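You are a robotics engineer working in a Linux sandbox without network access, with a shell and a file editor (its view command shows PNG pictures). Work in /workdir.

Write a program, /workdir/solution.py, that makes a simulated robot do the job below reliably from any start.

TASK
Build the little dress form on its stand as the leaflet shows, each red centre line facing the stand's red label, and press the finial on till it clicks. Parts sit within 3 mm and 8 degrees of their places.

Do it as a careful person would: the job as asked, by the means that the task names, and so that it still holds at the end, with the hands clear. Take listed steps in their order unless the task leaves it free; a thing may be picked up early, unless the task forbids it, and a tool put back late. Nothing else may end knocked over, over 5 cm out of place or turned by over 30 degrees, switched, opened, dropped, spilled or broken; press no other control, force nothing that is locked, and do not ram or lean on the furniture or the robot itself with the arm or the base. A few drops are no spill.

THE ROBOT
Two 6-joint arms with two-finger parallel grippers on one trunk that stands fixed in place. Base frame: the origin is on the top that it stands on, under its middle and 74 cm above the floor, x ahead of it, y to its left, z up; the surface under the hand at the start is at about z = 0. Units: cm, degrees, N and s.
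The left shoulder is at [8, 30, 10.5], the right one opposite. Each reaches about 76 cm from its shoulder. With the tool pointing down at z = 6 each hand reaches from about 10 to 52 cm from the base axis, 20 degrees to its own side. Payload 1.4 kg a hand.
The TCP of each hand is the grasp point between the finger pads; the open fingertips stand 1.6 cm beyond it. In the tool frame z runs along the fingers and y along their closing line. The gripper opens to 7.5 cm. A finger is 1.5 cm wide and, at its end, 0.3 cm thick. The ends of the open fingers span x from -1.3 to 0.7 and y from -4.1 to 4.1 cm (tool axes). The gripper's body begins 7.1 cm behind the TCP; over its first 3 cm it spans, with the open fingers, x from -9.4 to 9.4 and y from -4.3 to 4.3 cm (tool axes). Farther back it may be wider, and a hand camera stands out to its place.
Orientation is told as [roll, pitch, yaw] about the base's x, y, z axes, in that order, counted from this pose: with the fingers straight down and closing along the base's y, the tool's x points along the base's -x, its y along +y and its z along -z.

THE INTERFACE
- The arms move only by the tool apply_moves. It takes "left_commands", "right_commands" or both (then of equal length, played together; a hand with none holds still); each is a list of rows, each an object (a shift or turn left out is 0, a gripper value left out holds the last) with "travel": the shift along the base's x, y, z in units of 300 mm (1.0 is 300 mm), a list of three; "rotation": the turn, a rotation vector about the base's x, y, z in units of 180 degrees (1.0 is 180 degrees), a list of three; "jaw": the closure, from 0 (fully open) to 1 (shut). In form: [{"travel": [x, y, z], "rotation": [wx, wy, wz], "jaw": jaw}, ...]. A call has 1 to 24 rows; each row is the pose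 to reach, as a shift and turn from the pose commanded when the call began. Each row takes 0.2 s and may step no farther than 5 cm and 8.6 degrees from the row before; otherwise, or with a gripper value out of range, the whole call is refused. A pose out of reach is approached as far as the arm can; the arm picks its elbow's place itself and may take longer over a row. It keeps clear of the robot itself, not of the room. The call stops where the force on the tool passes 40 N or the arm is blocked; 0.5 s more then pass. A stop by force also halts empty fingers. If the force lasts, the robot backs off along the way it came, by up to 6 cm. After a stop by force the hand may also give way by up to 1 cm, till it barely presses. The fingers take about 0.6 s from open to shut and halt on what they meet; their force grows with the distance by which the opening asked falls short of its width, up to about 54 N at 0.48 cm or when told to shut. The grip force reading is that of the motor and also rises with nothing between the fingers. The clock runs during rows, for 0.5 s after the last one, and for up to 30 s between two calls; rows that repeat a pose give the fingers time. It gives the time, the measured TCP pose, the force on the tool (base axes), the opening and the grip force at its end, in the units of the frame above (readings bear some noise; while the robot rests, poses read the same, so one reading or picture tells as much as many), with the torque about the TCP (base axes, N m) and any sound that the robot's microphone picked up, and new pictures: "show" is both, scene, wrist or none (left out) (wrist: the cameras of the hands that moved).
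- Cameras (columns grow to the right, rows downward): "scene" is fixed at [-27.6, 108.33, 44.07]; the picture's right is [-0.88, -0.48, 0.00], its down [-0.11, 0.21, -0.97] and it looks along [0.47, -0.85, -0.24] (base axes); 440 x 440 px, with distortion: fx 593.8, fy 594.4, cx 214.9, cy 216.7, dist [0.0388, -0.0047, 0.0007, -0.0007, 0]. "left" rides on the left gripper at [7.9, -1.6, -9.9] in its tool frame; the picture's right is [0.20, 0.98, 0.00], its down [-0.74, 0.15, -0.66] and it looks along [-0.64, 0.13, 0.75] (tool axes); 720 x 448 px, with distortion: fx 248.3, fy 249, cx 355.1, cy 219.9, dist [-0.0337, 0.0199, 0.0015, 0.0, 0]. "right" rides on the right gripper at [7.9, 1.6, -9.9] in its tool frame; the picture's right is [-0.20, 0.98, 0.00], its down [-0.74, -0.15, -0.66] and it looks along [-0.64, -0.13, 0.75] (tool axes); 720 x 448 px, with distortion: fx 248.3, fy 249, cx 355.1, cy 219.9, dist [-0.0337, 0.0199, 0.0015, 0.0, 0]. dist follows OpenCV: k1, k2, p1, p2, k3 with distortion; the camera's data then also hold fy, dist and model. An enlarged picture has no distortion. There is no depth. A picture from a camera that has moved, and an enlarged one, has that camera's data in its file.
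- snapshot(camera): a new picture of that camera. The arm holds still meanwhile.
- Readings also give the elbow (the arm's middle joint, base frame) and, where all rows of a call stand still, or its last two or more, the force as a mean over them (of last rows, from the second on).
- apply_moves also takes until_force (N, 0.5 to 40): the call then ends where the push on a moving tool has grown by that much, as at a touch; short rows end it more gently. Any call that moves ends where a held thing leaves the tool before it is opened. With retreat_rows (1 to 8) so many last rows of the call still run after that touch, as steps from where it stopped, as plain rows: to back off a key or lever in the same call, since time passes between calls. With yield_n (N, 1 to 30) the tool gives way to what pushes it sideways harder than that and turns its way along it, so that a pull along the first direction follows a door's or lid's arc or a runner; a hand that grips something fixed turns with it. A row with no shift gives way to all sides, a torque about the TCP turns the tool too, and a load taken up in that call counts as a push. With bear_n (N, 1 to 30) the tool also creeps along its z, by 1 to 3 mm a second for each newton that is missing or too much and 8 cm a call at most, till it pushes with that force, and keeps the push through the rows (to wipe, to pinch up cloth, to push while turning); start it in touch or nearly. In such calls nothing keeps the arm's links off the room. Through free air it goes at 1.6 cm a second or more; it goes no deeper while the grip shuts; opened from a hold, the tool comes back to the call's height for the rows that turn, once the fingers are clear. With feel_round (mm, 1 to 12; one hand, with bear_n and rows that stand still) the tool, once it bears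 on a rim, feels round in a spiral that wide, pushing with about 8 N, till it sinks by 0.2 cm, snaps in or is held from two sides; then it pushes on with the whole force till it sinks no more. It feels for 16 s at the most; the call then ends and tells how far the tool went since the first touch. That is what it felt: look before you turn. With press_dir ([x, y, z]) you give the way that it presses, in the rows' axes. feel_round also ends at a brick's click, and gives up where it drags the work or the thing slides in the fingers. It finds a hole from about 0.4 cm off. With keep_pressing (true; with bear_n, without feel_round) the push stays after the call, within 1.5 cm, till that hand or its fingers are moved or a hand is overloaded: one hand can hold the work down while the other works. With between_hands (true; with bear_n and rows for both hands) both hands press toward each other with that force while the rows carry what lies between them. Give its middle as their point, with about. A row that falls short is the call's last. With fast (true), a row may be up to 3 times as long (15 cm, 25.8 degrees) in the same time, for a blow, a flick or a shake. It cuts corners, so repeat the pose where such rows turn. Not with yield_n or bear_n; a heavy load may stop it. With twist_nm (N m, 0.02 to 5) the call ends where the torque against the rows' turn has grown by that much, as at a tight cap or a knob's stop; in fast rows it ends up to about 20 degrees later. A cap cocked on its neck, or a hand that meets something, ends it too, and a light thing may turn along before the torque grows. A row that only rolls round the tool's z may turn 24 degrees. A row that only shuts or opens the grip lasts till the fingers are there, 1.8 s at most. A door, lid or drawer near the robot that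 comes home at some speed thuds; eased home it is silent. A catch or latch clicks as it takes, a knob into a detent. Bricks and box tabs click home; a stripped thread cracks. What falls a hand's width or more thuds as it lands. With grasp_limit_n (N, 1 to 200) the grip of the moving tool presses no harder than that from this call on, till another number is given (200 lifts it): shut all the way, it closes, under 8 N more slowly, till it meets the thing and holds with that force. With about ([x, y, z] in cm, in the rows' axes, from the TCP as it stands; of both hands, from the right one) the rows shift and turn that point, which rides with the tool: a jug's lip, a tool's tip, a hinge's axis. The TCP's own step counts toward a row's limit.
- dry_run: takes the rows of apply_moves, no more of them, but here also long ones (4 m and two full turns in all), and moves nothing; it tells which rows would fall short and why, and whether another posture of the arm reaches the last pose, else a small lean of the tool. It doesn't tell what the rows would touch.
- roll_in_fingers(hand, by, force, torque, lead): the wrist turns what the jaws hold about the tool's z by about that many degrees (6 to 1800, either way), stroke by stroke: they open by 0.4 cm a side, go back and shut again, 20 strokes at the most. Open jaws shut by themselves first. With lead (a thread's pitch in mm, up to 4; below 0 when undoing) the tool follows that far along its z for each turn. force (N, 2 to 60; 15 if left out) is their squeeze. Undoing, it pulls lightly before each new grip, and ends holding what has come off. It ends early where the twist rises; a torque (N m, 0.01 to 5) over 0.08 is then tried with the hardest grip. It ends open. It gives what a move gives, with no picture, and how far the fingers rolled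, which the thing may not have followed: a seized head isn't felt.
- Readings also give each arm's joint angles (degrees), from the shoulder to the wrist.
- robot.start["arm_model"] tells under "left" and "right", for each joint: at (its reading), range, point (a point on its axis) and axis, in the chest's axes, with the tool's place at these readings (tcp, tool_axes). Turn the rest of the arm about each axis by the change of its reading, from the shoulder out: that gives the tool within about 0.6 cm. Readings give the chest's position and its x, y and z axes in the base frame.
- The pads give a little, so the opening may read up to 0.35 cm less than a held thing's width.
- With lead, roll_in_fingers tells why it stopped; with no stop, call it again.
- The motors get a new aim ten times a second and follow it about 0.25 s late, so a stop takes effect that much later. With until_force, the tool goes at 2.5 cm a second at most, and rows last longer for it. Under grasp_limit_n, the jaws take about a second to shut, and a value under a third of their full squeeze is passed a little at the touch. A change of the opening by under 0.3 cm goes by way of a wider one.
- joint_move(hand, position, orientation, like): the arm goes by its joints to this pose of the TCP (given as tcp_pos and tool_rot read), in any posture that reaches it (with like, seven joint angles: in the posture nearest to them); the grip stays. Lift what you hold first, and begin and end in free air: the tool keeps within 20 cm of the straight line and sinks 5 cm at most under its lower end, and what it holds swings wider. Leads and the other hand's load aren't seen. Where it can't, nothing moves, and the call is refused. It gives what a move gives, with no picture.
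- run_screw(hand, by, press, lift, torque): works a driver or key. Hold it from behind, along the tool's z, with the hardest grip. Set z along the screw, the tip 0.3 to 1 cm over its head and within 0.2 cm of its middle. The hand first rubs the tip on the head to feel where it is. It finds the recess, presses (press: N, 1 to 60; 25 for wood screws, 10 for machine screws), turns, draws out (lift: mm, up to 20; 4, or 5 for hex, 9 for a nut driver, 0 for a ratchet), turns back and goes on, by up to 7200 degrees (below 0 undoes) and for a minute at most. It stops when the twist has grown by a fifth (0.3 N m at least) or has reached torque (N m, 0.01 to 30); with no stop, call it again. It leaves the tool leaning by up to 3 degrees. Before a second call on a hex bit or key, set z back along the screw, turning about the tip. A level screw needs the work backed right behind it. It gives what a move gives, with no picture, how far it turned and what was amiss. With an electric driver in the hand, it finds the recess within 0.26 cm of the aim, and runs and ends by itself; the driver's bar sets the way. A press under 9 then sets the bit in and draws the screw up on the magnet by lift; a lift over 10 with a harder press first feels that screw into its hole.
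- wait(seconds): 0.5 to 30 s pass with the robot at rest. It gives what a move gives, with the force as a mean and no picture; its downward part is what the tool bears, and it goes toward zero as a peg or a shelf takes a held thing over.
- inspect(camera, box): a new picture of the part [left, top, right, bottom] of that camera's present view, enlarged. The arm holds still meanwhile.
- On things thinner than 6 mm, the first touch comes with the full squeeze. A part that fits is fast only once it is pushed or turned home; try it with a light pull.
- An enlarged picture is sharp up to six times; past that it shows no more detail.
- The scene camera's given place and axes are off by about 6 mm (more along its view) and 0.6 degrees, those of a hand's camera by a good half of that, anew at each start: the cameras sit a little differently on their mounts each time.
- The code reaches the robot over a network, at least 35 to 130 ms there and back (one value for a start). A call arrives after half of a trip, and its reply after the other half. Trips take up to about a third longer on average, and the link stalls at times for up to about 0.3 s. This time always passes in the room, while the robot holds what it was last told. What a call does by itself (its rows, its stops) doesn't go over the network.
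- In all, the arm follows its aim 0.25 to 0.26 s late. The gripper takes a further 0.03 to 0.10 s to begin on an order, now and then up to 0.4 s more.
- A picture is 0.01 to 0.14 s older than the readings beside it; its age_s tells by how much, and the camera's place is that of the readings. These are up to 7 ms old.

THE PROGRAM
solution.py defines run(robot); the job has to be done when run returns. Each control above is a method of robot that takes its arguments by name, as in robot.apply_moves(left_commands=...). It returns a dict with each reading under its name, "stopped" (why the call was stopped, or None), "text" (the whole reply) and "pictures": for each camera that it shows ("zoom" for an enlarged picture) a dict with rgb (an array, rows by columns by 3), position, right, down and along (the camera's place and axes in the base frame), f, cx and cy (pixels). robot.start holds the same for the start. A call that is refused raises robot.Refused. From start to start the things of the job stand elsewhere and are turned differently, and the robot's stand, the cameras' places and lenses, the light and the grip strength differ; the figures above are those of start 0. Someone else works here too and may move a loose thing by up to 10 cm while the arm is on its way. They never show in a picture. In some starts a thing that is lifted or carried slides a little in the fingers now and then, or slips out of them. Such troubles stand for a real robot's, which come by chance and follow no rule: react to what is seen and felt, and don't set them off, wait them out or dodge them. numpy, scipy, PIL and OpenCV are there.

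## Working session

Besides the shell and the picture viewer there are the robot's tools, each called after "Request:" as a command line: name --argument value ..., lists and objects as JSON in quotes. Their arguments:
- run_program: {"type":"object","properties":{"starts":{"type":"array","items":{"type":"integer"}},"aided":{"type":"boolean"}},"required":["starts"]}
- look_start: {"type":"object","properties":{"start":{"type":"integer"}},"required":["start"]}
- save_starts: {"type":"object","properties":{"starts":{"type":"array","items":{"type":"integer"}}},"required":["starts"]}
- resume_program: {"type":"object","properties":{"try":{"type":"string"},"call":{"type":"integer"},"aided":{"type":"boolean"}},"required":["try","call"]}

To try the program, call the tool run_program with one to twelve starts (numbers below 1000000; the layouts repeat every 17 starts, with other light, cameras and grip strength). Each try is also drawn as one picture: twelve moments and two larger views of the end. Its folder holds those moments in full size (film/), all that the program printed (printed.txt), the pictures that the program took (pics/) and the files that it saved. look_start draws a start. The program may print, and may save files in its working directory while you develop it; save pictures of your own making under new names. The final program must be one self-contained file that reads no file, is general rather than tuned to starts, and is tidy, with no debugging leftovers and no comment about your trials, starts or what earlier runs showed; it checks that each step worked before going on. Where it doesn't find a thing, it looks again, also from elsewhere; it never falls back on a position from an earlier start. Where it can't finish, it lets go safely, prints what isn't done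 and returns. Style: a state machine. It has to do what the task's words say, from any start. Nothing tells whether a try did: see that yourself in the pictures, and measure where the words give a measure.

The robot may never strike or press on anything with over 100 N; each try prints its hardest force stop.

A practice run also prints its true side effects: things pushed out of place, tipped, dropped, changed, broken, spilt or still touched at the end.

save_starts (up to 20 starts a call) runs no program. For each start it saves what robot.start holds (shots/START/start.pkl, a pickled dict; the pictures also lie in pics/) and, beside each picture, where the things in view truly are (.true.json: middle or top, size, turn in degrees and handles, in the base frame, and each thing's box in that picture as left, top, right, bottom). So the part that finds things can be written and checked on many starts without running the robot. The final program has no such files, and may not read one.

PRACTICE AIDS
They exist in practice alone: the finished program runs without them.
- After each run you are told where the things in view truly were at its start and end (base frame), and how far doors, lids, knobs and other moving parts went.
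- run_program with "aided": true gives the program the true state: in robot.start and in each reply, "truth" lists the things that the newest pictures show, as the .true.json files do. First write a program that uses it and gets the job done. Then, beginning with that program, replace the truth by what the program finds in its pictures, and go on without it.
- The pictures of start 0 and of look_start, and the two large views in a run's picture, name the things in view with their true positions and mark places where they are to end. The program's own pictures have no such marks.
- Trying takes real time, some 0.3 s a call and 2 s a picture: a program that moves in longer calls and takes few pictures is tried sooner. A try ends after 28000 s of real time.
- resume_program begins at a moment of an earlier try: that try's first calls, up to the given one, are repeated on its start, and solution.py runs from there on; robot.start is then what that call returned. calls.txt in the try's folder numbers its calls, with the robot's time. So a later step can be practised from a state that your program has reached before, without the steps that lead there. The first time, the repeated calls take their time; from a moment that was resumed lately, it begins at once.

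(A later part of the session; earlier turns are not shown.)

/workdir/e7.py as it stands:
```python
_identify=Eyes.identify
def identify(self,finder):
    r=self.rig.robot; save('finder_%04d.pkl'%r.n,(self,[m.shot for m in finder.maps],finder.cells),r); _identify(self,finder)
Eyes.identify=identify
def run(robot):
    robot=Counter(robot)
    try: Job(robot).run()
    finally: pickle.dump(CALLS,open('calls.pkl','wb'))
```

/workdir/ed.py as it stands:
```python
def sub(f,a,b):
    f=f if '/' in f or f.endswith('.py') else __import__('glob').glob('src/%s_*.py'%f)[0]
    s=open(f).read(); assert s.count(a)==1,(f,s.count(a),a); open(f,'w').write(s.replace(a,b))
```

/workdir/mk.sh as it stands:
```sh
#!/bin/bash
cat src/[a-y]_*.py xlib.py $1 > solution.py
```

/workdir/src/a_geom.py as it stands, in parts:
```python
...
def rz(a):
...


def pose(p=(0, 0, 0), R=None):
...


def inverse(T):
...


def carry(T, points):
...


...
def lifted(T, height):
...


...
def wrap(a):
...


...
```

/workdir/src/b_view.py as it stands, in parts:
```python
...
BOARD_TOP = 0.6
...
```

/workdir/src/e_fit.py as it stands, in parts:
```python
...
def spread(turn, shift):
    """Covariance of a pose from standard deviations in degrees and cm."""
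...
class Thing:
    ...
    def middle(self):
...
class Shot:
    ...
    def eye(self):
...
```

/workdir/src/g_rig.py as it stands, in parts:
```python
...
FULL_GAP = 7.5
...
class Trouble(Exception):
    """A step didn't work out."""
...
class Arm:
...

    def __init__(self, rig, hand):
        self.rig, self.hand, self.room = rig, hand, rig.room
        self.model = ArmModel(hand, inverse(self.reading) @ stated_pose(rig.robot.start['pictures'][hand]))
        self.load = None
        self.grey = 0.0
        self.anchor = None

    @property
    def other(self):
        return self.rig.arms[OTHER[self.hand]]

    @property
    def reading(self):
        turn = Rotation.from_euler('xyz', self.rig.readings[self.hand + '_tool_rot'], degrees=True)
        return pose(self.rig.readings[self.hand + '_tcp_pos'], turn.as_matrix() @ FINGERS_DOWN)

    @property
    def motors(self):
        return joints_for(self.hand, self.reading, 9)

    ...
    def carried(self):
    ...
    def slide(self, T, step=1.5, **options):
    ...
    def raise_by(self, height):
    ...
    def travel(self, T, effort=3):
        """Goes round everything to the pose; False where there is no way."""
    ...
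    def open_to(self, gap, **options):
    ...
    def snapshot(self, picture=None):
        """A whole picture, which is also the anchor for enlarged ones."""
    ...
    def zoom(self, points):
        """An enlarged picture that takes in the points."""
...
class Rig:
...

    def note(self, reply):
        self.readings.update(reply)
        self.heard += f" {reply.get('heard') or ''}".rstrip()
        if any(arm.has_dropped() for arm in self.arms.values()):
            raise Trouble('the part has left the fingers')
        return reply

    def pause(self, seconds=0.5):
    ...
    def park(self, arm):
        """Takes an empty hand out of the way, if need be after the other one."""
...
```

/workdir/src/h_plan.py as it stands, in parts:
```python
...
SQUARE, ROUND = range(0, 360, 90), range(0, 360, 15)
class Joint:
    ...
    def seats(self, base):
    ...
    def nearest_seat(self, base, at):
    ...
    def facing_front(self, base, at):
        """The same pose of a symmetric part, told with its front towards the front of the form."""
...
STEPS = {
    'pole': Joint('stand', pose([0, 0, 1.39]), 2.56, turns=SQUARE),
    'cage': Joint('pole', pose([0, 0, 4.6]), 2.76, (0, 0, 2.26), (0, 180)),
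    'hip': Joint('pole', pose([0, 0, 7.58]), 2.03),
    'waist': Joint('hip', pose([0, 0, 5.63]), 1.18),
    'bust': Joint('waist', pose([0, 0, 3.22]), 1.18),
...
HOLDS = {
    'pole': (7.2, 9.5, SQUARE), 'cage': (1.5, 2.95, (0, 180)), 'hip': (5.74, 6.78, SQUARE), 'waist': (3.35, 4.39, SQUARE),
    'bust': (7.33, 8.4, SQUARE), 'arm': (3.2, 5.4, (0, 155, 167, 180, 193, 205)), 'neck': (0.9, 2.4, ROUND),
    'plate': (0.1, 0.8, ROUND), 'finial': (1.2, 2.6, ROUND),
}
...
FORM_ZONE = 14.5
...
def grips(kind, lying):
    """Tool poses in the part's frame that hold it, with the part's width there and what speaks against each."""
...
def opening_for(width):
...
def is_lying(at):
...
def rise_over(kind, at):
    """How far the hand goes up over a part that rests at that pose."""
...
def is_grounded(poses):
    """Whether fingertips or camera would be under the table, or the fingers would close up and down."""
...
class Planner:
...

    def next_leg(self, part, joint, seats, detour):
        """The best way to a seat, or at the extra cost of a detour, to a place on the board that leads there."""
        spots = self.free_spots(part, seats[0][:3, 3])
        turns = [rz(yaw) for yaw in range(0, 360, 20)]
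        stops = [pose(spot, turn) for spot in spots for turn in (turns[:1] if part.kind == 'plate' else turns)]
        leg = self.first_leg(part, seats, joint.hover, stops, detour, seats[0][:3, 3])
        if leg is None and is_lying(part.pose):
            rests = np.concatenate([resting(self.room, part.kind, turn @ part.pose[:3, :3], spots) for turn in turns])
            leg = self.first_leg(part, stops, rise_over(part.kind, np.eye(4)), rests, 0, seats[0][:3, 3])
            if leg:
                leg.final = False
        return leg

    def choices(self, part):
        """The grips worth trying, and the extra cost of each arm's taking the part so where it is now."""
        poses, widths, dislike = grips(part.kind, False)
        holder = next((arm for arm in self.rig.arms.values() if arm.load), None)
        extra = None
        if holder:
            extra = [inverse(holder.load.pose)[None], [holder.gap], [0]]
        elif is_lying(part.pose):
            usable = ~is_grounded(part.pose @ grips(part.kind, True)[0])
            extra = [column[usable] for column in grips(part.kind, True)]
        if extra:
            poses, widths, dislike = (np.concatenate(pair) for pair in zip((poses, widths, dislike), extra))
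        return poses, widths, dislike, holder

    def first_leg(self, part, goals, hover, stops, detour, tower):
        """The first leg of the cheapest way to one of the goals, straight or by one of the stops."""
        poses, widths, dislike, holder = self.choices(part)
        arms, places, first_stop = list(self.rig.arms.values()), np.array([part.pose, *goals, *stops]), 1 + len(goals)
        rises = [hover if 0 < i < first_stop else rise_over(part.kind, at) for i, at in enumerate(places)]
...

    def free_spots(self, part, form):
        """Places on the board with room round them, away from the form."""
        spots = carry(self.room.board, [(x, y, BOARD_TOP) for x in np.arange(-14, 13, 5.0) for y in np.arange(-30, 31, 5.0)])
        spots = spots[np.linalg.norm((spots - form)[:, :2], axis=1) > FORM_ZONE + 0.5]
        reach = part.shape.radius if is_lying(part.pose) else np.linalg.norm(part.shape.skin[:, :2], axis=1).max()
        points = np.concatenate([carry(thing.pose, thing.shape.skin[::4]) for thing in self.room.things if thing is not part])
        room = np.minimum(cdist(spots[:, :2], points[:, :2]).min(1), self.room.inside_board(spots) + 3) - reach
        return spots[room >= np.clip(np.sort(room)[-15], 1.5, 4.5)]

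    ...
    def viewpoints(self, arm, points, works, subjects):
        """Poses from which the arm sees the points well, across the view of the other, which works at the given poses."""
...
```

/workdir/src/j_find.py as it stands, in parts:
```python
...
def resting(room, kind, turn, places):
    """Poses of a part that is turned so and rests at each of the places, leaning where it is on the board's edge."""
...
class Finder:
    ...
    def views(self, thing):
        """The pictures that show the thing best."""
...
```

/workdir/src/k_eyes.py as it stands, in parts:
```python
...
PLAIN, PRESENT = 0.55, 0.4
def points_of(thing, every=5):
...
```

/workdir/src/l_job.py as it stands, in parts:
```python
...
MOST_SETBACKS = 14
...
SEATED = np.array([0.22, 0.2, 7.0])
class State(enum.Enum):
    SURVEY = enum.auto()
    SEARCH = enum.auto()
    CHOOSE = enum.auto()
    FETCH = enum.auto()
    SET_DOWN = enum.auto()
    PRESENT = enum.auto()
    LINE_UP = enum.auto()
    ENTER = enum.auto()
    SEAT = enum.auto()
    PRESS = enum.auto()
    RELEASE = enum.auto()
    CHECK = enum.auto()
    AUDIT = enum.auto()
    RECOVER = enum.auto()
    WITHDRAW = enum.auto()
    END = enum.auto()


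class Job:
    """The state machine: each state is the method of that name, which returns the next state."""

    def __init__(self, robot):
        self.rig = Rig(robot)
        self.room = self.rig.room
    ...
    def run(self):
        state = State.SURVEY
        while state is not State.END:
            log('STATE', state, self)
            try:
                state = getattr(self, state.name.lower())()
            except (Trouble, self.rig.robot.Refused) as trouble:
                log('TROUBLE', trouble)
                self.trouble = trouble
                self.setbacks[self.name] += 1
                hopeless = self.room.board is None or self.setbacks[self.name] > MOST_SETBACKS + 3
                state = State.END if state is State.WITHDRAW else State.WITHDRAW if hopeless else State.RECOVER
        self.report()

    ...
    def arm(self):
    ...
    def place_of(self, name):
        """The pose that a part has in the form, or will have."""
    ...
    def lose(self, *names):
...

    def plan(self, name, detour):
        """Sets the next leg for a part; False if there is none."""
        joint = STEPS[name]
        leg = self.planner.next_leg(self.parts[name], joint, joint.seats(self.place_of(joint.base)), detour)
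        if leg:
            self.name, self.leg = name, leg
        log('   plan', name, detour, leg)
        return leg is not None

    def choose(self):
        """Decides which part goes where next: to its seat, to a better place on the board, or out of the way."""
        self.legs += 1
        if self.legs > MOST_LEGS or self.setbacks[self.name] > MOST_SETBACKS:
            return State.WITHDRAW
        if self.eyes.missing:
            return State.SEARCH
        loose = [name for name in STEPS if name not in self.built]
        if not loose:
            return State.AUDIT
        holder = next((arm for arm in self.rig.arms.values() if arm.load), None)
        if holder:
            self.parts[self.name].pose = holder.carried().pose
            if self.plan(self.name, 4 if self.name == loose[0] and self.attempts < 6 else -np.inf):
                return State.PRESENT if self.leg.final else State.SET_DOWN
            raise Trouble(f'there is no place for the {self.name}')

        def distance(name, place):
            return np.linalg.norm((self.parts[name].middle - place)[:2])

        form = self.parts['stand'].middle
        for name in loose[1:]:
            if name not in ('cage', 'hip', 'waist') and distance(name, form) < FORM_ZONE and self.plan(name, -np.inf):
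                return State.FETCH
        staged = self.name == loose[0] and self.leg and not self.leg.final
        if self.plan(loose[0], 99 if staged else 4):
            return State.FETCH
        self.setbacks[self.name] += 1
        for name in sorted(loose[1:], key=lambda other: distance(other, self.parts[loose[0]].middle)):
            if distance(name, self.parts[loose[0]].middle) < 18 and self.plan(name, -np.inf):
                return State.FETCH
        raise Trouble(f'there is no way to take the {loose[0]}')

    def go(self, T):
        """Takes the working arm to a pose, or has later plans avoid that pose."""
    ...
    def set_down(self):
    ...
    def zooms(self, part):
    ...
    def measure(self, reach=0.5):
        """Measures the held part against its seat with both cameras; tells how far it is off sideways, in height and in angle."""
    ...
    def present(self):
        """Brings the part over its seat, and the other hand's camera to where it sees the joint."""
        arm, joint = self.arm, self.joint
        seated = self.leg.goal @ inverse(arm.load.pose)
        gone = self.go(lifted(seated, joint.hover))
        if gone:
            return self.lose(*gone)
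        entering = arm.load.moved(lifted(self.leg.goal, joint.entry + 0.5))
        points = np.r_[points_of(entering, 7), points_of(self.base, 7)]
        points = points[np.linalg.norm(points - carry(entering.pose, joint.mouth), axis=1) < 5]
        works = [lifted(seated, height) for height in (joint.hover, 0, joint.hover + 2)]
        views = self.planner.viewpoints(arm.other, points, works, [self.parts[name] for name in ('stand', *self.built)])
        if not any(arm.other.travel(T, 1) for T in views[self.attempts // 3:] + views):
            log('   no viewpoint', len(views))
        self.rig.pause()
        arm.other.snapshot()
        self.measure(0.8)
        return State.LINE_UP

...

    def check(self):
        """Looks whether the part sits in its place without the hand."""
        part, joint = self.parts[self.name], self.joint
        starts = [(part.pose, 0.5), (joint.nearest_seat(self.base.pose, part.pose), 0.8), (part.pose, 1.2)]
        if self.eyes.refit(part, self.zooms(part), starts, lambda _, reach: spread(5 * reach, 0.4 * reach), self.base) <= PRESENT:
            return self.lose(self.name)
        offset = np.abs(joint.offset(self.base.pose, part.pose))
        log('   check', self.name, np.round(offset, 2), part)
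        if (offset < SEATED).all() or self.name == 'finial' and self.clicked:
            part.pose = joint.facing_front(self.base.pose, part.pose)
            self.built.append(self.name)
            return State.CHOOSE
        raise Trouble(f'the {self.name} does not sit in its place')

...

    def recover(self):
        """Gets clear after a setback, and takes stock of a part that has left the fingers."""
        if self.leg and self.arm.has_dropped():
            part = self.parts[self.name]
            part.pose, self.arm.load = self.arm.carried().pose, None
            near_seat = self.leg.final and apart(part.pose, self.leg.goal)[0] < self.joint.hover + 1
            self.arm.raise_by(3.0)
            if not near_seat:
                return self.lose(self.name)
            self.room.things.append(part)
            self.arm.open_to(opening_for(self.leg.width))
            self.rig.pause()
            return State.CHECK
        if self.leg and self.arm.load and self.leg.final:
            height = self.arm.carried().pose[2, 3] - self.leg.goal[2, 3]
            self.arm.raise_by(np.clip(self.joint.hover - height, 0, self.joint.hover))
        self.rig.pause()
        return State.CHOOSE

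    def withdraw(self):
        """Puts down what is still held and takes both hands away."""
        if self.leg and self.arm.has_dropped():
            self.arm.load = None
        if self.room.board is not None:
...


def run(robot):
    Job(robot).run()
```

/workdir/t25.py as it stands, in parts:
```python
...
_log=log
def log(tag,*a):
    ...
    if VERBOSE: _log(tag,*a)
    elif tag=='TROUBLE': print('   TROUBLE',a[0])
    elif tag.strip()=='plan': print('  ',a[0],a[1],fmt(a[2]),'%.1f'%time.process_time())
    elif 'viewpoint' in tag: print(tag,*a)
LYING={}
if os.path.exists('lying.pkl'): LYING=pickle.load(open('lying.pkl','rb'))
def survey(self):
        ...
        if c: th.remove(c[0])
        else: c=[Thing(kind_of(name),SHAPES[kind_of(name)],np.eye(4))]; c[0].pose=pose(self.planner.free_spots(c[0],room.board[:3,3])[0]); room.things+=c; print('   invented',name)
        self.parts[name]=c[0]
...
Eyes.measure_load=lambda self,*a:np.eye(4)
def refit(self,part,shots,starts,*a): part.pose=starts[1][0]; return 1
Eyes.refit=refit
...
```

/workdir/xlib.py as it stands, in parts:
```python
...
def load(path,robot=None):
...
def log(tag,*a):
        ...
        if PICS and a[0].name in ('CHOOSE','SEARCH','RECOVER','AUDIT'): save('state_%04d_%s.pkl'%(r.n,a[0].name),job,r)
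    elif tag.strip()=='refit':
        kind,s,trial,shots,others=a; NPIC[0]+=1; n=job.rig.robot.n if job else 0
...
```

```bash
cd /workdir; python3 - <<'E'
from ed import sub
sub('h','''def grips(kind, lying):
    """Tool poses in the part's frame that hold it, with the part's width there and what speaks against each."""
    low, high, headings = HOLDS[kind]
    reach = 0.45 if kind == 'arm' or lying and kind == 'pole' else 0.7 if lying else np.inf
    found = []
    for heading in ROUND if lying and kind == 'arm' else headings:
        for tilt in range(-45, 91, 5) if lying else range(-10, 61, 5):
''','''def grips(kind, awkward):
    """Tool poses in the part's frame that hold it, with the part's width there and what speaks against each."""
    low, high, headings = HOLDS[kind]
    reach = 0.45 if kind == 'arm' or awkward and kind == 'pole' else 0.7 if awkward and kind != 'cage' else np.inf
    found = []
    for heading in AWKWARD_HEADINGS.get(kind, headings) if awkward else headings:
        for tilt in range(-45, 91, 5) if awkward else range(-10, 61, 5):
''')
sub('h',"""            askew = (kind == 'arm') * min(3, (wrap(2 * heading) / (70 if lying else 30)) ** 2)
""","""            askew = (kind in AWKWARD_HEADINGS) * min(3, (wrap(2 * heading) / (70 if awkward and kind == 'arm' else 30)) ** 2)
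""")
sub('h',"PAD = np","AWKWARD_HEADINGS = {'arm': ROUND, 'cage': [end + turn for end in (0, 180) for turn in (-36, -24, -12, 0, 12, 24, 36)]}\nPAD = np")
sub('h',"    return min(FULL_GAP, width + 2.2)","    return min(FULL_GAP, width + (2.2 if width < 4 else 1.3))")
E
python3 t28.py cage > o1.txt; cat o1.txt
```

```text
cage (failing yaws narrow/wide of 9); columns y 0..52
x  2   ---   ---   ---   2/0   2/0   9/9   ---   ---   ---   ---   9/5   6/1    .     .  
x  6   ---   ---   5/2   2/0   4/1   8/6   ---   ---   ---   ---   9/9   9/3    .     .  
x 10   2/0   1/0    .    1/0   2/0   7/2   ---   ---   ---   ---   9/9   5/1    .     .  
x 14    .     .     .     .     .    2/0   7/2   ---   ---   9/9   6/1    .     .     .  
x 18    .     .     .     .     .     .    1/0   4/0   4/0   3/0    .     .     .     .  
x 22    .     .     .     .     .     .     .     .     .     .     .     .     .     .  
x 26    .     .     .     .     .     .     .     .     .     .     .     .     .     .  
x 30    .     .     .     .     .     .     .     .     .     .     .     .     .     .  
x 50    .     .     .     .     .     .     .     .     .     .     .     .     .    1/0 
x 55   8/8   8/8   8/8   8/8   8/8   8/8   8/8   8/8   8/8   9/9   9/9   9/9   9/9   9/9 
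```

```bash
cd /workdir; python3 - <<'E'
from ed import sub
sub('h','''    def next_leg(self, part, joint, seats, detour):
        """The best way to a seat, or at the extra cost of a detour, to a place on the board that leads there."""
        spots = self.free_spots(part, seats[0][:3, 3])
        turns = [rz(yaw) for yaw in range(0, 360, 20)]
        stops = [pose(spot, turn) for spot in spots for turn in (turns[:1] if part.kind == 'plate' else turns)]
        leg = self.first_leg(part, seats, joint.hover, stops, detour, seats[0][:3, 3])
        if leg is None and is_lying(part.pose):
            rests = np.concatenate([resting(self.room, part.kind, turn @ part.pose[:3, :3], spots) for turn in turns])
            leg = self.first_leg(part, stops, rise_over(part.kind, np.eye(4)), rests, 0, seats[0][:3, 3])
            if leg:
                leg.final = False
        return leg

    def choices(self, part):
        """The grips worth trying, and the extra cost of each arm's taking the part so where it is now."""
        poses, widths, dislike = grips(part.kind, False)
        holder = next((arm for arm in self.rig.arms.values() if arm.load), None)
        extra = None
        if holder:
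            extra = [inverse(holder.load.pose)[None], [holder.gap], [0]]
        elif is_lying(part.pose):
            usable = ~is_grounded(part.pose @ grips(part.kind, True)[0])
            extra = [column[usable] for column in grips(part.kind, True)]
        if extra:
            poses, widths, dislike = (np.concatenate(pair) for pair in zip((poses, widths, dislike), extra))
        return poses, widths, dislike, holder

    def first_leg(self, part, goals, hover, stops, detour, tower):
        """The first leg of the cheapest way to one of the goals, straight or by one of the stops."""
        poses, widths, dislike, holder = self.choices(part)
''','''    def next_leg(self, part, joint, seats, detour, keep_off):
        """The best way to a seat, or at the extra cost of a detour, to a place on the board that leads there."""
        spots, tower = self.free_spots(part, keep_off), seats[0][:3, 3]
        turns = [rz(yaw) for yaw in range(0, 360, 20)]
        stops = [pose(spot, turn) for spot in spots for turn in (turns[:1] if part.kind == 'plate' else turns)]
        for choices in self.choices(part):
            leg = self.first_leg(part, choices, seats, joint.hover, stops, detour, tower)
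            if leg:
                return leg
        if is_lying(part.pose):
            rests = np.concatenate([resting(self.room, part.kind, turn @ part.pose[:3, :3], spots) for turn in turns])
            leg = self.first_leg(part, choices, stops, rise_over(part.kind, np.eye(4)), rests, 0, tower)
            if leg:
                leg.final = False
        return leg

    def choices(self, part):
        """The sets of grips to try one after the other: the usual ones, then also the awkward ones; or the present hold."""
        usual, holder = grips(part.kind, False), self.rig.holder
        if holder:
            extra = [inverse(holder.load.pose)[None], [holder.gap], [0]]
        else:
            extra = [column[~is_grounded(part.pose @ grips(part.kind, True)[0])] for column in grips(part.kind, True)]
        widened = [np.concatenate(pair) for pair in zip(usual, extra)]
        return [widened] if holder or is_lying(part.pose) else [usual, widened]

    def first_leg(self, part, choices, goals, hover, stops, detour, tower):
        """The first leg of the cheapest way to one of the goals, straight or by one of the stops."""
        (poses, widths, dislike), holder = choices, self.rig.holder
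''')
sub('h','''    def free_spots(self, part, form):
        """Places on the board with room round them, away from the form."""
        spots = carry(self.room.board, [(x, y, BOARD_TOP) for x in np.arange(-14, 13, 5.0) for y in np.arange(-30, 31, 5.0)])
        spots = spots[np.linalg.norm((spots - form)[:, :2], axis=1) > FORM_ZONE + 0.5]
''','''    def free_spots(self, part, keep_off):
        """Places on the board with room round them, well away from the given ones."""
        spots = carry(self.room.board, [(x, y, BOARD_TOP) for x in np.arange(-14, 13, 5.0) for y in np.arange(-30, 31, 5.0)])
        spots = spots[cdist(spots[:, :2], np.array(keep_off)[:, :2]).min(1) > FORM_ZONE + 1]
''')
sub('g','''    def note(self, reply):''','''    @property
    def holder(self):
        return next((arm for arm in self.arms.values() if arm.load), None)

    def note(self, reply):''')
sub('l','''    def plan(self, name, detour):
        """Sets the next leg for a part; False if there is none."""
        joint = STEPS[name]
        leg = self.planner.next_leg(self.parts[name], joint, joint.seats(self.place_of(joint.base)), detour)
''','''    def plan(self, name, detour, keep_off=()):
        """Sets the next leg for a part; False if there is none."""
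        joint, keep_off = STEPS[name], [self.parts[other].middle for other in ('stand', *keep_off)]
        leg = self.planner.next_leg(self.parts[name], joint, joint.seats(self.place_of(joint.base)), detour, keep_off)
''')
sub('l','''        holder = next((arm for arm in self.rig.arms.values() if arm.load), None)
        if holder:
            self.parts[self.name].pose = holder.carried().pose
''','''        if self.rig.holder:
            self.parts[self.name].pose = self.arm.carried().pose
''')
sub('l','''        def distance(name, place):
            return np.linalg.norm((self.parts[name].middle - place)[:2])

        form = self.parts['stand'].middle
        for name in loose[1:]:
            if name not in ('cage', 'hip', 'waist') and distance(name, form) < FORM_ZONE and self.plan(name, -np.inf):
                return State.FETCH
''','''        def distance(name, *others):
            return min(np.linalg.norm((self.parts[name].middle - self.parts[other].middle)[:2]) for other in others)

        for name in loose[1:]:
            if name not in ('cage', 'hip', 'waist') and distance(name, 'stand') < FORM_ZONE and self.plan(name, -np.inf):
                return State.FETCH
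''')
sub('l','''        for name in sorted(loose[1:], key=lambda other: distance(other, self.parts[loose[0]].middle)):
            if distance(name, self.parts[loose[0]].middle) < 18 and self.plan(name, -np.inf):
                return State.FETCH
''','''        for name in sorted(loose[1:], key=lambda other: distance(other, loose[0], 'stand')):
            if distance(name, loose[0], 'stand') < FORM_ZONE and self.plan(name, -np.inf, loose[:1]):
                return State.FETCH
''')
sub('t25.py',"self.planner.free_spots(c[0],room.board[:3,3])[0]","self.planner.free_spots(c[0],[room.board[:3,3]])[0]")
E
(python3 -u t25.py 7 9 12 3 1 0 2 4 > off1.txt 2>&1 & python3 -u t25.py 16 15 14 13 11 10 8 6 5 > off2.txt 2>&1; wait); cat off1.txt off2.txt | grep -E "^---|Not done|built|legs|TROUBLE|invented|viewpoint|Error" | uniq | cut -c1-170
```

```text
--- layout 7
   invented second arm
The form is built and the finial has clicked.
   legs 16 clock 496 calls 328 cpu 44
--- layout 9
The form is built and the finial has clicked.
   legs 14 clock 435 calls 295 cpu 36
--- layout 12
The form is built and the finial has clicked.
   legs 15 clock 483 calls 318 cpu 53
--- layout 3
The form is built and the finial has clicked.
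   legs 17 clock 506 calls 342 cpu 28
--- layout 1
The form is built and the finial has clicked.
   legs 14 clock 443 calls 306 cpu 30
--- layout 0
The form is built and the finial has clicked.
   legs 12 clock 379 calls 262 cpu 23
--- layout 2
The form is built and the finial has clicked.
   legs 14 clock 441 calls 294 cpu 25
--- layout 4
The form is built and the finial has clicked.
   legs 14 clock 432 calls 295 cpu 24
--- layout 16
   invented hip
The form is built and the finial has clicked.
   legs 14 clock 465 calls 300 cpu 42
--- layout 15
The form is built and the finial has clicked.
   legs 16 clock 471 calls 325 cpu 49
--- layout 14
   invented finial
The form is built and the finial has clicked.
   legs 14 clock 423 calls 292 cpu 28
--- layout 13
The form is built and the finial has clicked.
   legs 17 clock 508 calls 339 cpu 29
--- layout 11
The form is built and the finial has clicked.
   legs 16 clock 492 calls 326 cpu 38
--- layout 10
The form is built and the finial has clicked.
   legs 15 clock 445 calls 307 cpu 31
--- layout 8
The form is built and the finial has clicked.
   legs 14 clock 418 calls 290 cpu 27
--- layout 6
The form is built and the finial has clicked.
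   legs 14 clock 434 calls 294 cpu 26
--- layout 5
The form is built and the finial has clicked.
   legs 18 clock 522 calls 357 cpu 75
```

```bash
cd /workdir; python3 - <<'E'
from ed import sub
sub('l','''    RECOVER = enum.auto()
    WITHDRAW = enum.auto()
    END = enum.auto()
''','''    RECOVER = enum.auto()
    PUT_AWAY = enum.auto()
    LOWER = enum.auto()
    WITHDRAW = enum.auto()
    END = enum.auto()


# Once the job is over, a setback only leads on to the next way of getting clear.
WAY_OUT = {State.PUT_AWAY: State.LOWER, State.LOWER: State.WITHDRAW, State.WITHDRAW: State.END}
''')
sub('l','''            except (Trouble, self.rig.robot.Refused) as trouble:
                log('TROUBLE', trouble)
                self.trouble = trouble
                self.setbacks[self.name] += 1
                hopeless = self.room.board is None or self.setbacks[self.name] > MOST_SETBACKS + 3
                state = State.END if state is State.WITHDRAW else State.WITHDRAW if hopeless else State.RECOVER
''','''            except (Trouble, self.rig.robot.Refused, ValueError, LookupError, cv2.error) as trouble:
                log('TROUBLE', trouble)
                self.trouble = trouble
                self.setbacks[self.name] += 1
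                hopeless = self.setbacks[self.name] > MOST_SETBACKS + 3
                state = WAY_OUT.get(state, State.END if self.room.board is None else State.PUT_AWAY if hopeless else State.RECOVER)
''')
sub('l','''            return State.WITHDRAW
        if self.eyes.missing:''','''            return State.PUT_AWAY
        if self.eyes.missing:''')
sub('l','''        if not any(arm.other.travel(T, 1) for T in views[self.attempts // 3:] + views):
            log('   no viewpoint', len(views))
        self.rig.pause()
        arm.other.snapshot()
        self.measure(0.8)
''','''        self.eyes.look_from(arm.other, views[self.attempts // 3:] + views)
        self.measure(0.8)
''')
sub('k','''    def refit(self''','''    def look_from(self, arm, views):
        """Takes a picture from the first of the poses that the arm gets to, or else from where it is; tells which."""
        arrived = any(arm.travel(T, 1) for T in views)
        if not arrived:
            log('   no viewpoint', len(views))
        self.rig.pause()
        arm.snapshot()
        return arrived

    def refit(self''')
s=open('src/l_job.py').read()
a=s.index('    def check(self):'); b=s.index('    def recover(self):')
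s=s[:a]+'''    def offset_seen(self, name, shots):
        """How far the pictures have a part off its seat; None if they don't show it there."""
        part, joint = self.parts[name], STEPS[name]
        base = self.parts[joint.base]
        starts = [(part.pose, 0.5), (joint.nearest_seat(base.pose, part.pose), 0.8), (part.pose, 1.2)]
        if self.eyes.refit(part, shots, starts, lambda _, reach: spread(5 * reach, 0.4 * reach), base) <= PRESENT:
            return None
        log('   check', name, np.round(joint.offset(base.pose, part.pose), 2), part)
        return np.abs(joint.offset(base.pose, part.pose))

    def check(self):
        """Looks whether the part sits in its place without the hand."""
        part = self.parts[self.name]
        offset = self.offset_seen(self.name, self.zooms(part))
        if offset is None:
            return self.lose(self.name)
        if (offset < SEATED).all() or self.name == 'finial' and self.clicked:
            part.pose = self.joint.facing_front(self.base.pose, part.pose)
            self.built.append(self.name)
            return State.CHOOSE
        raise Trouble(f'the {self.name} does not sit in its place')

    # ---- ending

    def audit(self):
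        """Looks once more at the form's arms, which hang free and could have been brushed by a later step."""
        for name in ('first arm', 'second arm'):
            points, bust = points_of(self.parts[name]), self.parts['bust']
            arm = self.rig.arms['left' if points[0, 1] > bust.middle[1] else 'right']
            self.rig.park(arm.other)
            if self.eyes.look_from(arm, self.planner.viewpoints(arm, points, [arm.other.tool], [self.parts[name]])):
                offset = self.offset_seen(name, [arm.zoom(np.r_[points, points_of(bust)])])
                if offset is None:
                    return self.lose(name)
                if (offset > 2 * SEATED).any():
                    self.built.remove(name)
                    return State.CHOOSE
        return State.WITHDRAW

'''+s[b:]
a=s.index('    def withdraw(self):'); b=s.index('def run(robot):')
s=s[:a]+'''    def put_away(self):
        """Sets a part that is still held down on the board."""
        if self.rig.holder and self.plan(self.name, -np.inf):
            self.set_down()
        return State.LOWER

    def lower(self):
        """Where a part is held even now, lowers it until it rests on something, and lets go."""
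        arm = self.rig.holder
        if arm:
            height, arm.load = points_of(arm.carried())[:, 2].min(), None
            arm.slide(lifted(arm.tool, -height), 0.5, until_force=8)
            arm.open_to(opening_for(self.leg.width))
            arm.raise_by(5.0)
        return State.WITHDRAW

    def withdraw(self):
        for arm in self.rig.arms.values():
            self.rig.park(arm)
        return State.END


'''+s[b:]
open('src/l_job.py','w').write(s)
sub('xlib.py',"""    elif tag.strip()=='refit':""","""    elif tag=='TROUBLE':
        print(tag,repr(a[0]))
        if not isinstance(a[0],Trouble): import traceback; print(traceback.format_exc())
    elif tag.strip()=='refit':""")
sub('t25.py',"elif tag=='TROUBLE': print('   TROUBLE',a[0])","elif tag=='TROUBLE': _log(tag,*a)")
E
python3 t25.py 0 | tail -5; ./mk.sh e7.py
```

```text
   neck 4 right grip yaw 135 tilt 40 w 2.7 FINAL [31.6  -2.   25.67] yaw -90.0 lean 0.0 14.0
   plate 4 left grip yaw -165 tilt 45 w 3.0 FINAL [31.6  -2.   28.08] yaw 120.0 lean 0.0 15.6
   finial 4 right grip yaw 135 tilt 45 w 2.3 FINAL [31.6  -2.   28.88] yaw -90.0 lean 0.0 18.3
The form is built and the finial has clicked.
   legs 12 clock 388 calls 267 cpu 20
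```

Request:
run_program --starts '[20]' --aided true

```text
start 20: the program ran to its end; ended at 904 s after 663 calls; force stops 0; side effects: none; picture: runs/019_start20/film.png
truly, at the start (base frame, cm): square form pole middle [45.6, 21.0, 5.4], turned -90.0 degrees; skirt cage middle [18.7, 39.1, 2.1], turned 54.0 degrees; hip section middle [49.1, -18.9, 4.0], turned 121.0 degrees; waist section middle [32.0, 26.5, 2.8], turned -129.0 degrees; bust section middle [40.6, 35.7, 4.8], turned -89.0 degrees; neck section middle [48.8, 11.7, 2.5], turned 19.0 degrees; form arm middle [27.0, -29.8, 3.6], turned 24.0 degrees; form arm middle [35.4, 17.4, 4.2], turned -65.0 degrees; neck plate middle [41.1, -2.2, 1.0], turned -103.0 degrees; wooden finial middle [39.0, -8.3, 2.1], turned 45.0 degrees; blue project board middle [35.6, 8.0, 1.4], turned -90.0 degrees; small form stand middle [31.6, 8.0, 2.6], turned -90.0 degrees; dress form leaflet middle [65.4, 8.0, 13.3], turned -90.0 degrees
truly, at the end (base frame, cm): square form pole middle [31.6, 8.0, 6.8], turned 180.0 degrees; skirt cage middle [31.6, 8.0, 8.1], turned -90.0 degrees; hip section middle [31.8, 8.0, 13.0], turned -91.0 degrees; waist section middle [31.6, 8.0, 17.4], turned -91.0 degrees; bust section middle [31.2, 7.9, 22.6], turned -92.0 degrees; neck section middle [31.7, 7.9, 27.5], turned -92.0 degrees; form arm middle [31.5, 2.1, 21.3], turned -92.0 degrees; form arm middle [31.8, 13.8, 21.3], turned 88.0 degrees; neck plate middle [31.6, 7.9, 28.4], turned -84.0 degrees; wooden finial middle [31.6, 7.9, 30.3], turned 66.0 degrees
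0.92 #613 finial [39.11 -8.67  0.62] yaw 7.4 lean 0.2 TRUE d[0.03 0.03 0.03] yaw 45 tilt 0 (own yaw 7)
   at [-0.05 -0.13 -0.23] [-0.5  0.  -0.3]
   gap 2.11 2.2291788428271935
== PRESENT finial call 620 clock 846.8 real 1157 cpu 66
      refit 0.97 #629 finial [32.11  7.59 31.85] yaw 28.3 lean 2.6 TRUE d[-0.01  0.06 -0.04] yaw 66 tilt 3 (own yaw 28)
   measure [0.54 3.13 2.17] base 0.66 [ 0.4 -1.  -0.4]
   slid 0.31 1.2
== LINE_UP finial call 629 clock 859.7 real 1174 cpu 68
   settle [-0.03 -0.02  1.  ] [1.2 1.  1.7]
      refit 0.97 #635 finial [31.48  7.58 29.67] yaw 28.3 lean 0.5 TRUE d[ 0.03  0.05 -0.02] yaw 66 tilt 0 (own yaw 28)
   measure [0.19 0.97 0.03] base 0.75 [0.5 0.8 0.5]
   slid 0.07 0.1
== ENTER finial call 636 clock 865.8 real 1183 cpu 68
   push 0.32 [-0.05  0.08  0.44] [0.1 0.3 0.7]
      refit 0.97 #640 finial [31.6   7.53 29.13] yaw 28.5 lean 0.5 TRUE d[0.15 0.   0.04] yaw 66 tilt 0 (own yaw 28)
   measure [0.04 0.44 0.13] base 0.80 [0.1 0.4 0.8]
   slid 0.05 0.2
== PRESS finial call 640 clock 868.6 real 1190 cpu 68
   push 0.22 [-0.02  0.05  0.26] [1.1 2.6 3.7]
   push 0.05 [0.1  0.04 0.21] [0.3 0.7 1.1]
   push -0.20 [ 0.02 -0.01  0.18] [0.8 0.8 1.4]
   push -0.20 [-0.06  0.02  0.16] [-0.6 -1.4  0.8]
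   push -0.20 [0.08 0.09 0.11] [-1.   0.3  2.3]
   [646] extra {'heard': 'snap'}
   push -0.20 [ 0.09 -0.01  0.04] [0.4 2.2 3.1]
== RELEASE finial call 646 clock 876.3 real 1206 cpu 68
   eased [ 0.04 -0.01  0.03] [-1.4 -1.4  0.7]
== CHECK finial call 650 clock 880.9 real 1213 cpu 68
      refit 0.88 #652 finial [31.63  7.47 28.78] yaw -91.8 lean 0.3 TRUE d[ 0.08  0.04 -0.01] yaw 66 tilt 0 (own yaw -92)
   check finial [0.01 0.1  0.4 ] finial [31.63  7.47 28.78] yaw -91.8 lean 0.3 TRUE d[ 0.08  0.04 -0.01] yaw 66 tilt 0 (own yaw -92)
== CHOOSE finial call 652 clock 880.9 real 1215 cpu 68
== AUDIT finial call 652 clock 880.9 real 1215 cpu 68
      refit 0.86 #657 arm [31.45  1.65 17.68] yaw -91.3 lean 4.6 TRUE d[-0.04  0.06 -0.01] yaw -92 tilt 5 (own yaw -92)
   check first arm [0.03 0.08 4.7 ] arm [31.45  1.65 17.68] yaw -91.3 lean 4.6 TRUE d[-0.04  0.06 -0.01] yaw -92 tilt 5 (own yaw -92)
      refit 0.83 #662 arm [31.72 13.39 17.68] yaw 88.4 lean 4.3 TRUE d[ 0.05  0.   -0.01] yaw 88 tilt 5 (own yaw 88)
   check second arm [0.08 0.07 4.51] arm [31.72 13.39 17.68] yaw 88.4 lean 4.3 TRUE d[ 0.05  0.   -0.01] yaw 88 tilt 5 (own yaw 88)
== WITHDRAW finial call 662 clock 899.8 real 1238 cpu 69
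The form is built and the finial has clicked.
```

Request:
run_program --starts '[22]' --aided true

```text
start 22: the program ran to its end; ended at 604 s after 460 calls; force stops 0; side effects: none; picture: runs/020_start22/film.png
truly, at the start (base frame, cm): square form pole middle [45.6, 1.0, 5.4], turned -90.0 degrees; skirt cage middle [42.3, 20.9, 2.1], turned 90.0 degrees; hip section middle [23.4, -27.8, 4.0], turned -59.0 degrees; waist section middle [20.8, 11.0, 2.8], turned -121.0 degrees; bust section middle [46.6, -7.7, 4.8], turned -139.0 degrees; neck section middle [31.2, -0.7, 2.5], turned -102.0 degrees; form arm middle [11.6, -17.2, 1.4], turned 87.0 degrees; form arm middle [27.6, 24.8, 3.6], turned 32.0 degrees; neck plate middle [23.6, -0.7, 1.0], turned -32.0 degrees; wooden finial middle [24.1, -10.1, 2.1], turned -177.0 degrees; blue project board middle [35.6, -12.0, 1.4], turned -90.0 degrees; small form stand middle [31.6, -12.0, 2.6], turned -90.0 degrees; dress form leaflet middle [65.8, -11.4, 13.3], turned -89.0 degrees
truly, at the end (base frame, cm): skirt cage middle [31.6, -12.0, 8.1], turned 90.0 degrees; hip section middle [31.8, -12.0, 13.0], turned -90.0 degrees; waist section middle [31.6, -12.0, 17.4], turned -90.0 degrees; bust section middle [31.2, -12.0, 22.6], turned -89.0 degrees; neck section middle [31.5, 17.8, 2.5], turned -59.0 degrees; form arm middle [11.6, -17.2, 1.4], turned 87.0 degrees; form arm middle [27.6, 24.8, 3.6], turned 32.0 degrees; neck plate middle [46.5, -42.1, 1.0], turned -32.0 degrees; wooden finial middle [46.6, -27.1, 2.1], turned 136.0 degrees; small form stand middle [31.6, -12.0, 2.6], turned -90.0 degrees
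 [-0.   -0.04  0.01] [1.2 1.8 1. ]
   push -0.15 [-0.   -0.06  0.  ] [-0.2  0.3  0.7]
      refit 0.81 #444 bust [ 32.06 -11.94  18.37] yaw -90.0 lean 0.5 TRUE d[ 0.05 -0.06 -0.02] yaw -89 tilt 0 (own yaw -90)
   measure [0.02 0.03 0.5 ] base 0.82 [0.4 0.3 0.8]
   slid 0.04 0.6
== RELEASE bust call 444 clock 573.4 real 878 cpu 58
   eased [-0.01 -0.08  0.04] [-1.4  0.1 -0.6]
== CHECK bust call 448 clock 578.5 real 885 cpu 58
      refit 0.77 #450 bust [ 31.99 -11.9   18.35] yaw -89.7 lean 0.1 TRUE d[ 0.09 -0.09 -0.04] yaw -89 tilt 0 (own yaw -89)
   check bust [0.05 0.01 0.46] bust [ 31.99 -11.9   18.35] yaw -89.7 lean 0.1 TRUE d[ 0.09 -0.09 -0.04] yaw -89 tilt 0 (own yaw -89)
== CHOOSE bust call 450 clock 578.5 real 887 cpu 58
   plan first arm 4 None
TROUBLE Trouble('there is no way to take the first arm')
== RECOVER bust call 450 clock 578.5 real 889 cpu 60
== CHOOSE bust call 451 clock 581.2 real 890 cpu 60
   plan first arm 4 None
TROUBLE Trouble('there is no way to take the first arm')
== RECOVER bust call 451 clock 581.2 real 891 cpu 61
== CHOOSE bust call 452 clock 583.2 real 893 cpu 61
   plan first arm 4 None
TROUBLE Trouble('there is no way to take the first arm')
== RECOVER bust call 452 clock 583.2 real 894 cpu 61
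== CHOOSE bust call 453 clock 585.1 real 895 cpu 61
   plan first arm 4 None
TROUBLE Trouble('there is no way to take the first arm')
== RECOVER bust call 453 clock 585.1 real 896 cpu 62
== CHOOSE bust call 454 clock 587.1 real 898 cpu 62
   plan first arm 4 None
TROUBLE Trouble('there is no way to take the first arm')
== RECOVER bust call 454 clock 587.1 real 899 cpu 63
== CHOOSE bust call 455 clock 589.0 real 900 cpu 63
   plan first arm 4 None
TROUBLE Trouble('there is no way to take the first arm')
== RECOVER bust call 455 clock 589.0 real 901 cpu 64
== CHOOSE bust call 456 clock 590.8 real 902 cpu 64
   plan first arm 4 None
TROUBLE Trouble('there is no way to take the first arm')
== RECOVER bust call 456 clock 590.8 real 903 cpu 65
== CHOOSE bust call 457 clock 592.6 real 905 cpu 65
   plan first arm 4 None
TROUBLE Trouble('there is no way to take the first arm')
== RECOVER bust call 457 clock 592.6 real 906 cpu 66
== CHOOSE bust call 458 clock 594.5 real 907 cpu 66
== PUT_AWAY bust call 458 clock 594.5 real 907 cpu 66
== LOWER bust call 458 clock 594.5 real 907 cpu 66
== WITHDRAW bust call 458 clock 594.5 real 907 cpu 66
Not done: first arm, second arm, neck, plate, finial not in place (there is no way to take the first arm).
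```

```bash
cd /workdir; ls -l --time-style=full-iso runs/019*/ runs/020*/ | grep -E "finder|calls.pkl"
```

```text
-rw-r--r-- 1 agent agent 1935246 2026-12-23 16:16:48.074493527 +0000 calls.pkl
-rw-r--r-- 1 agent agent 7987074 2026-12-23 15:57:39.634445088 +0000 finder_0040.pkl
-rw-r--r-- 1 agent agent 1358797 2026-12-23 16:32:55.782534343 +0000 calls.pkl
-rw-r--r-- 1 agent agent 7316241 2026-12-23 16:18:50.202498678 +0000 finder_0040.pkl
```

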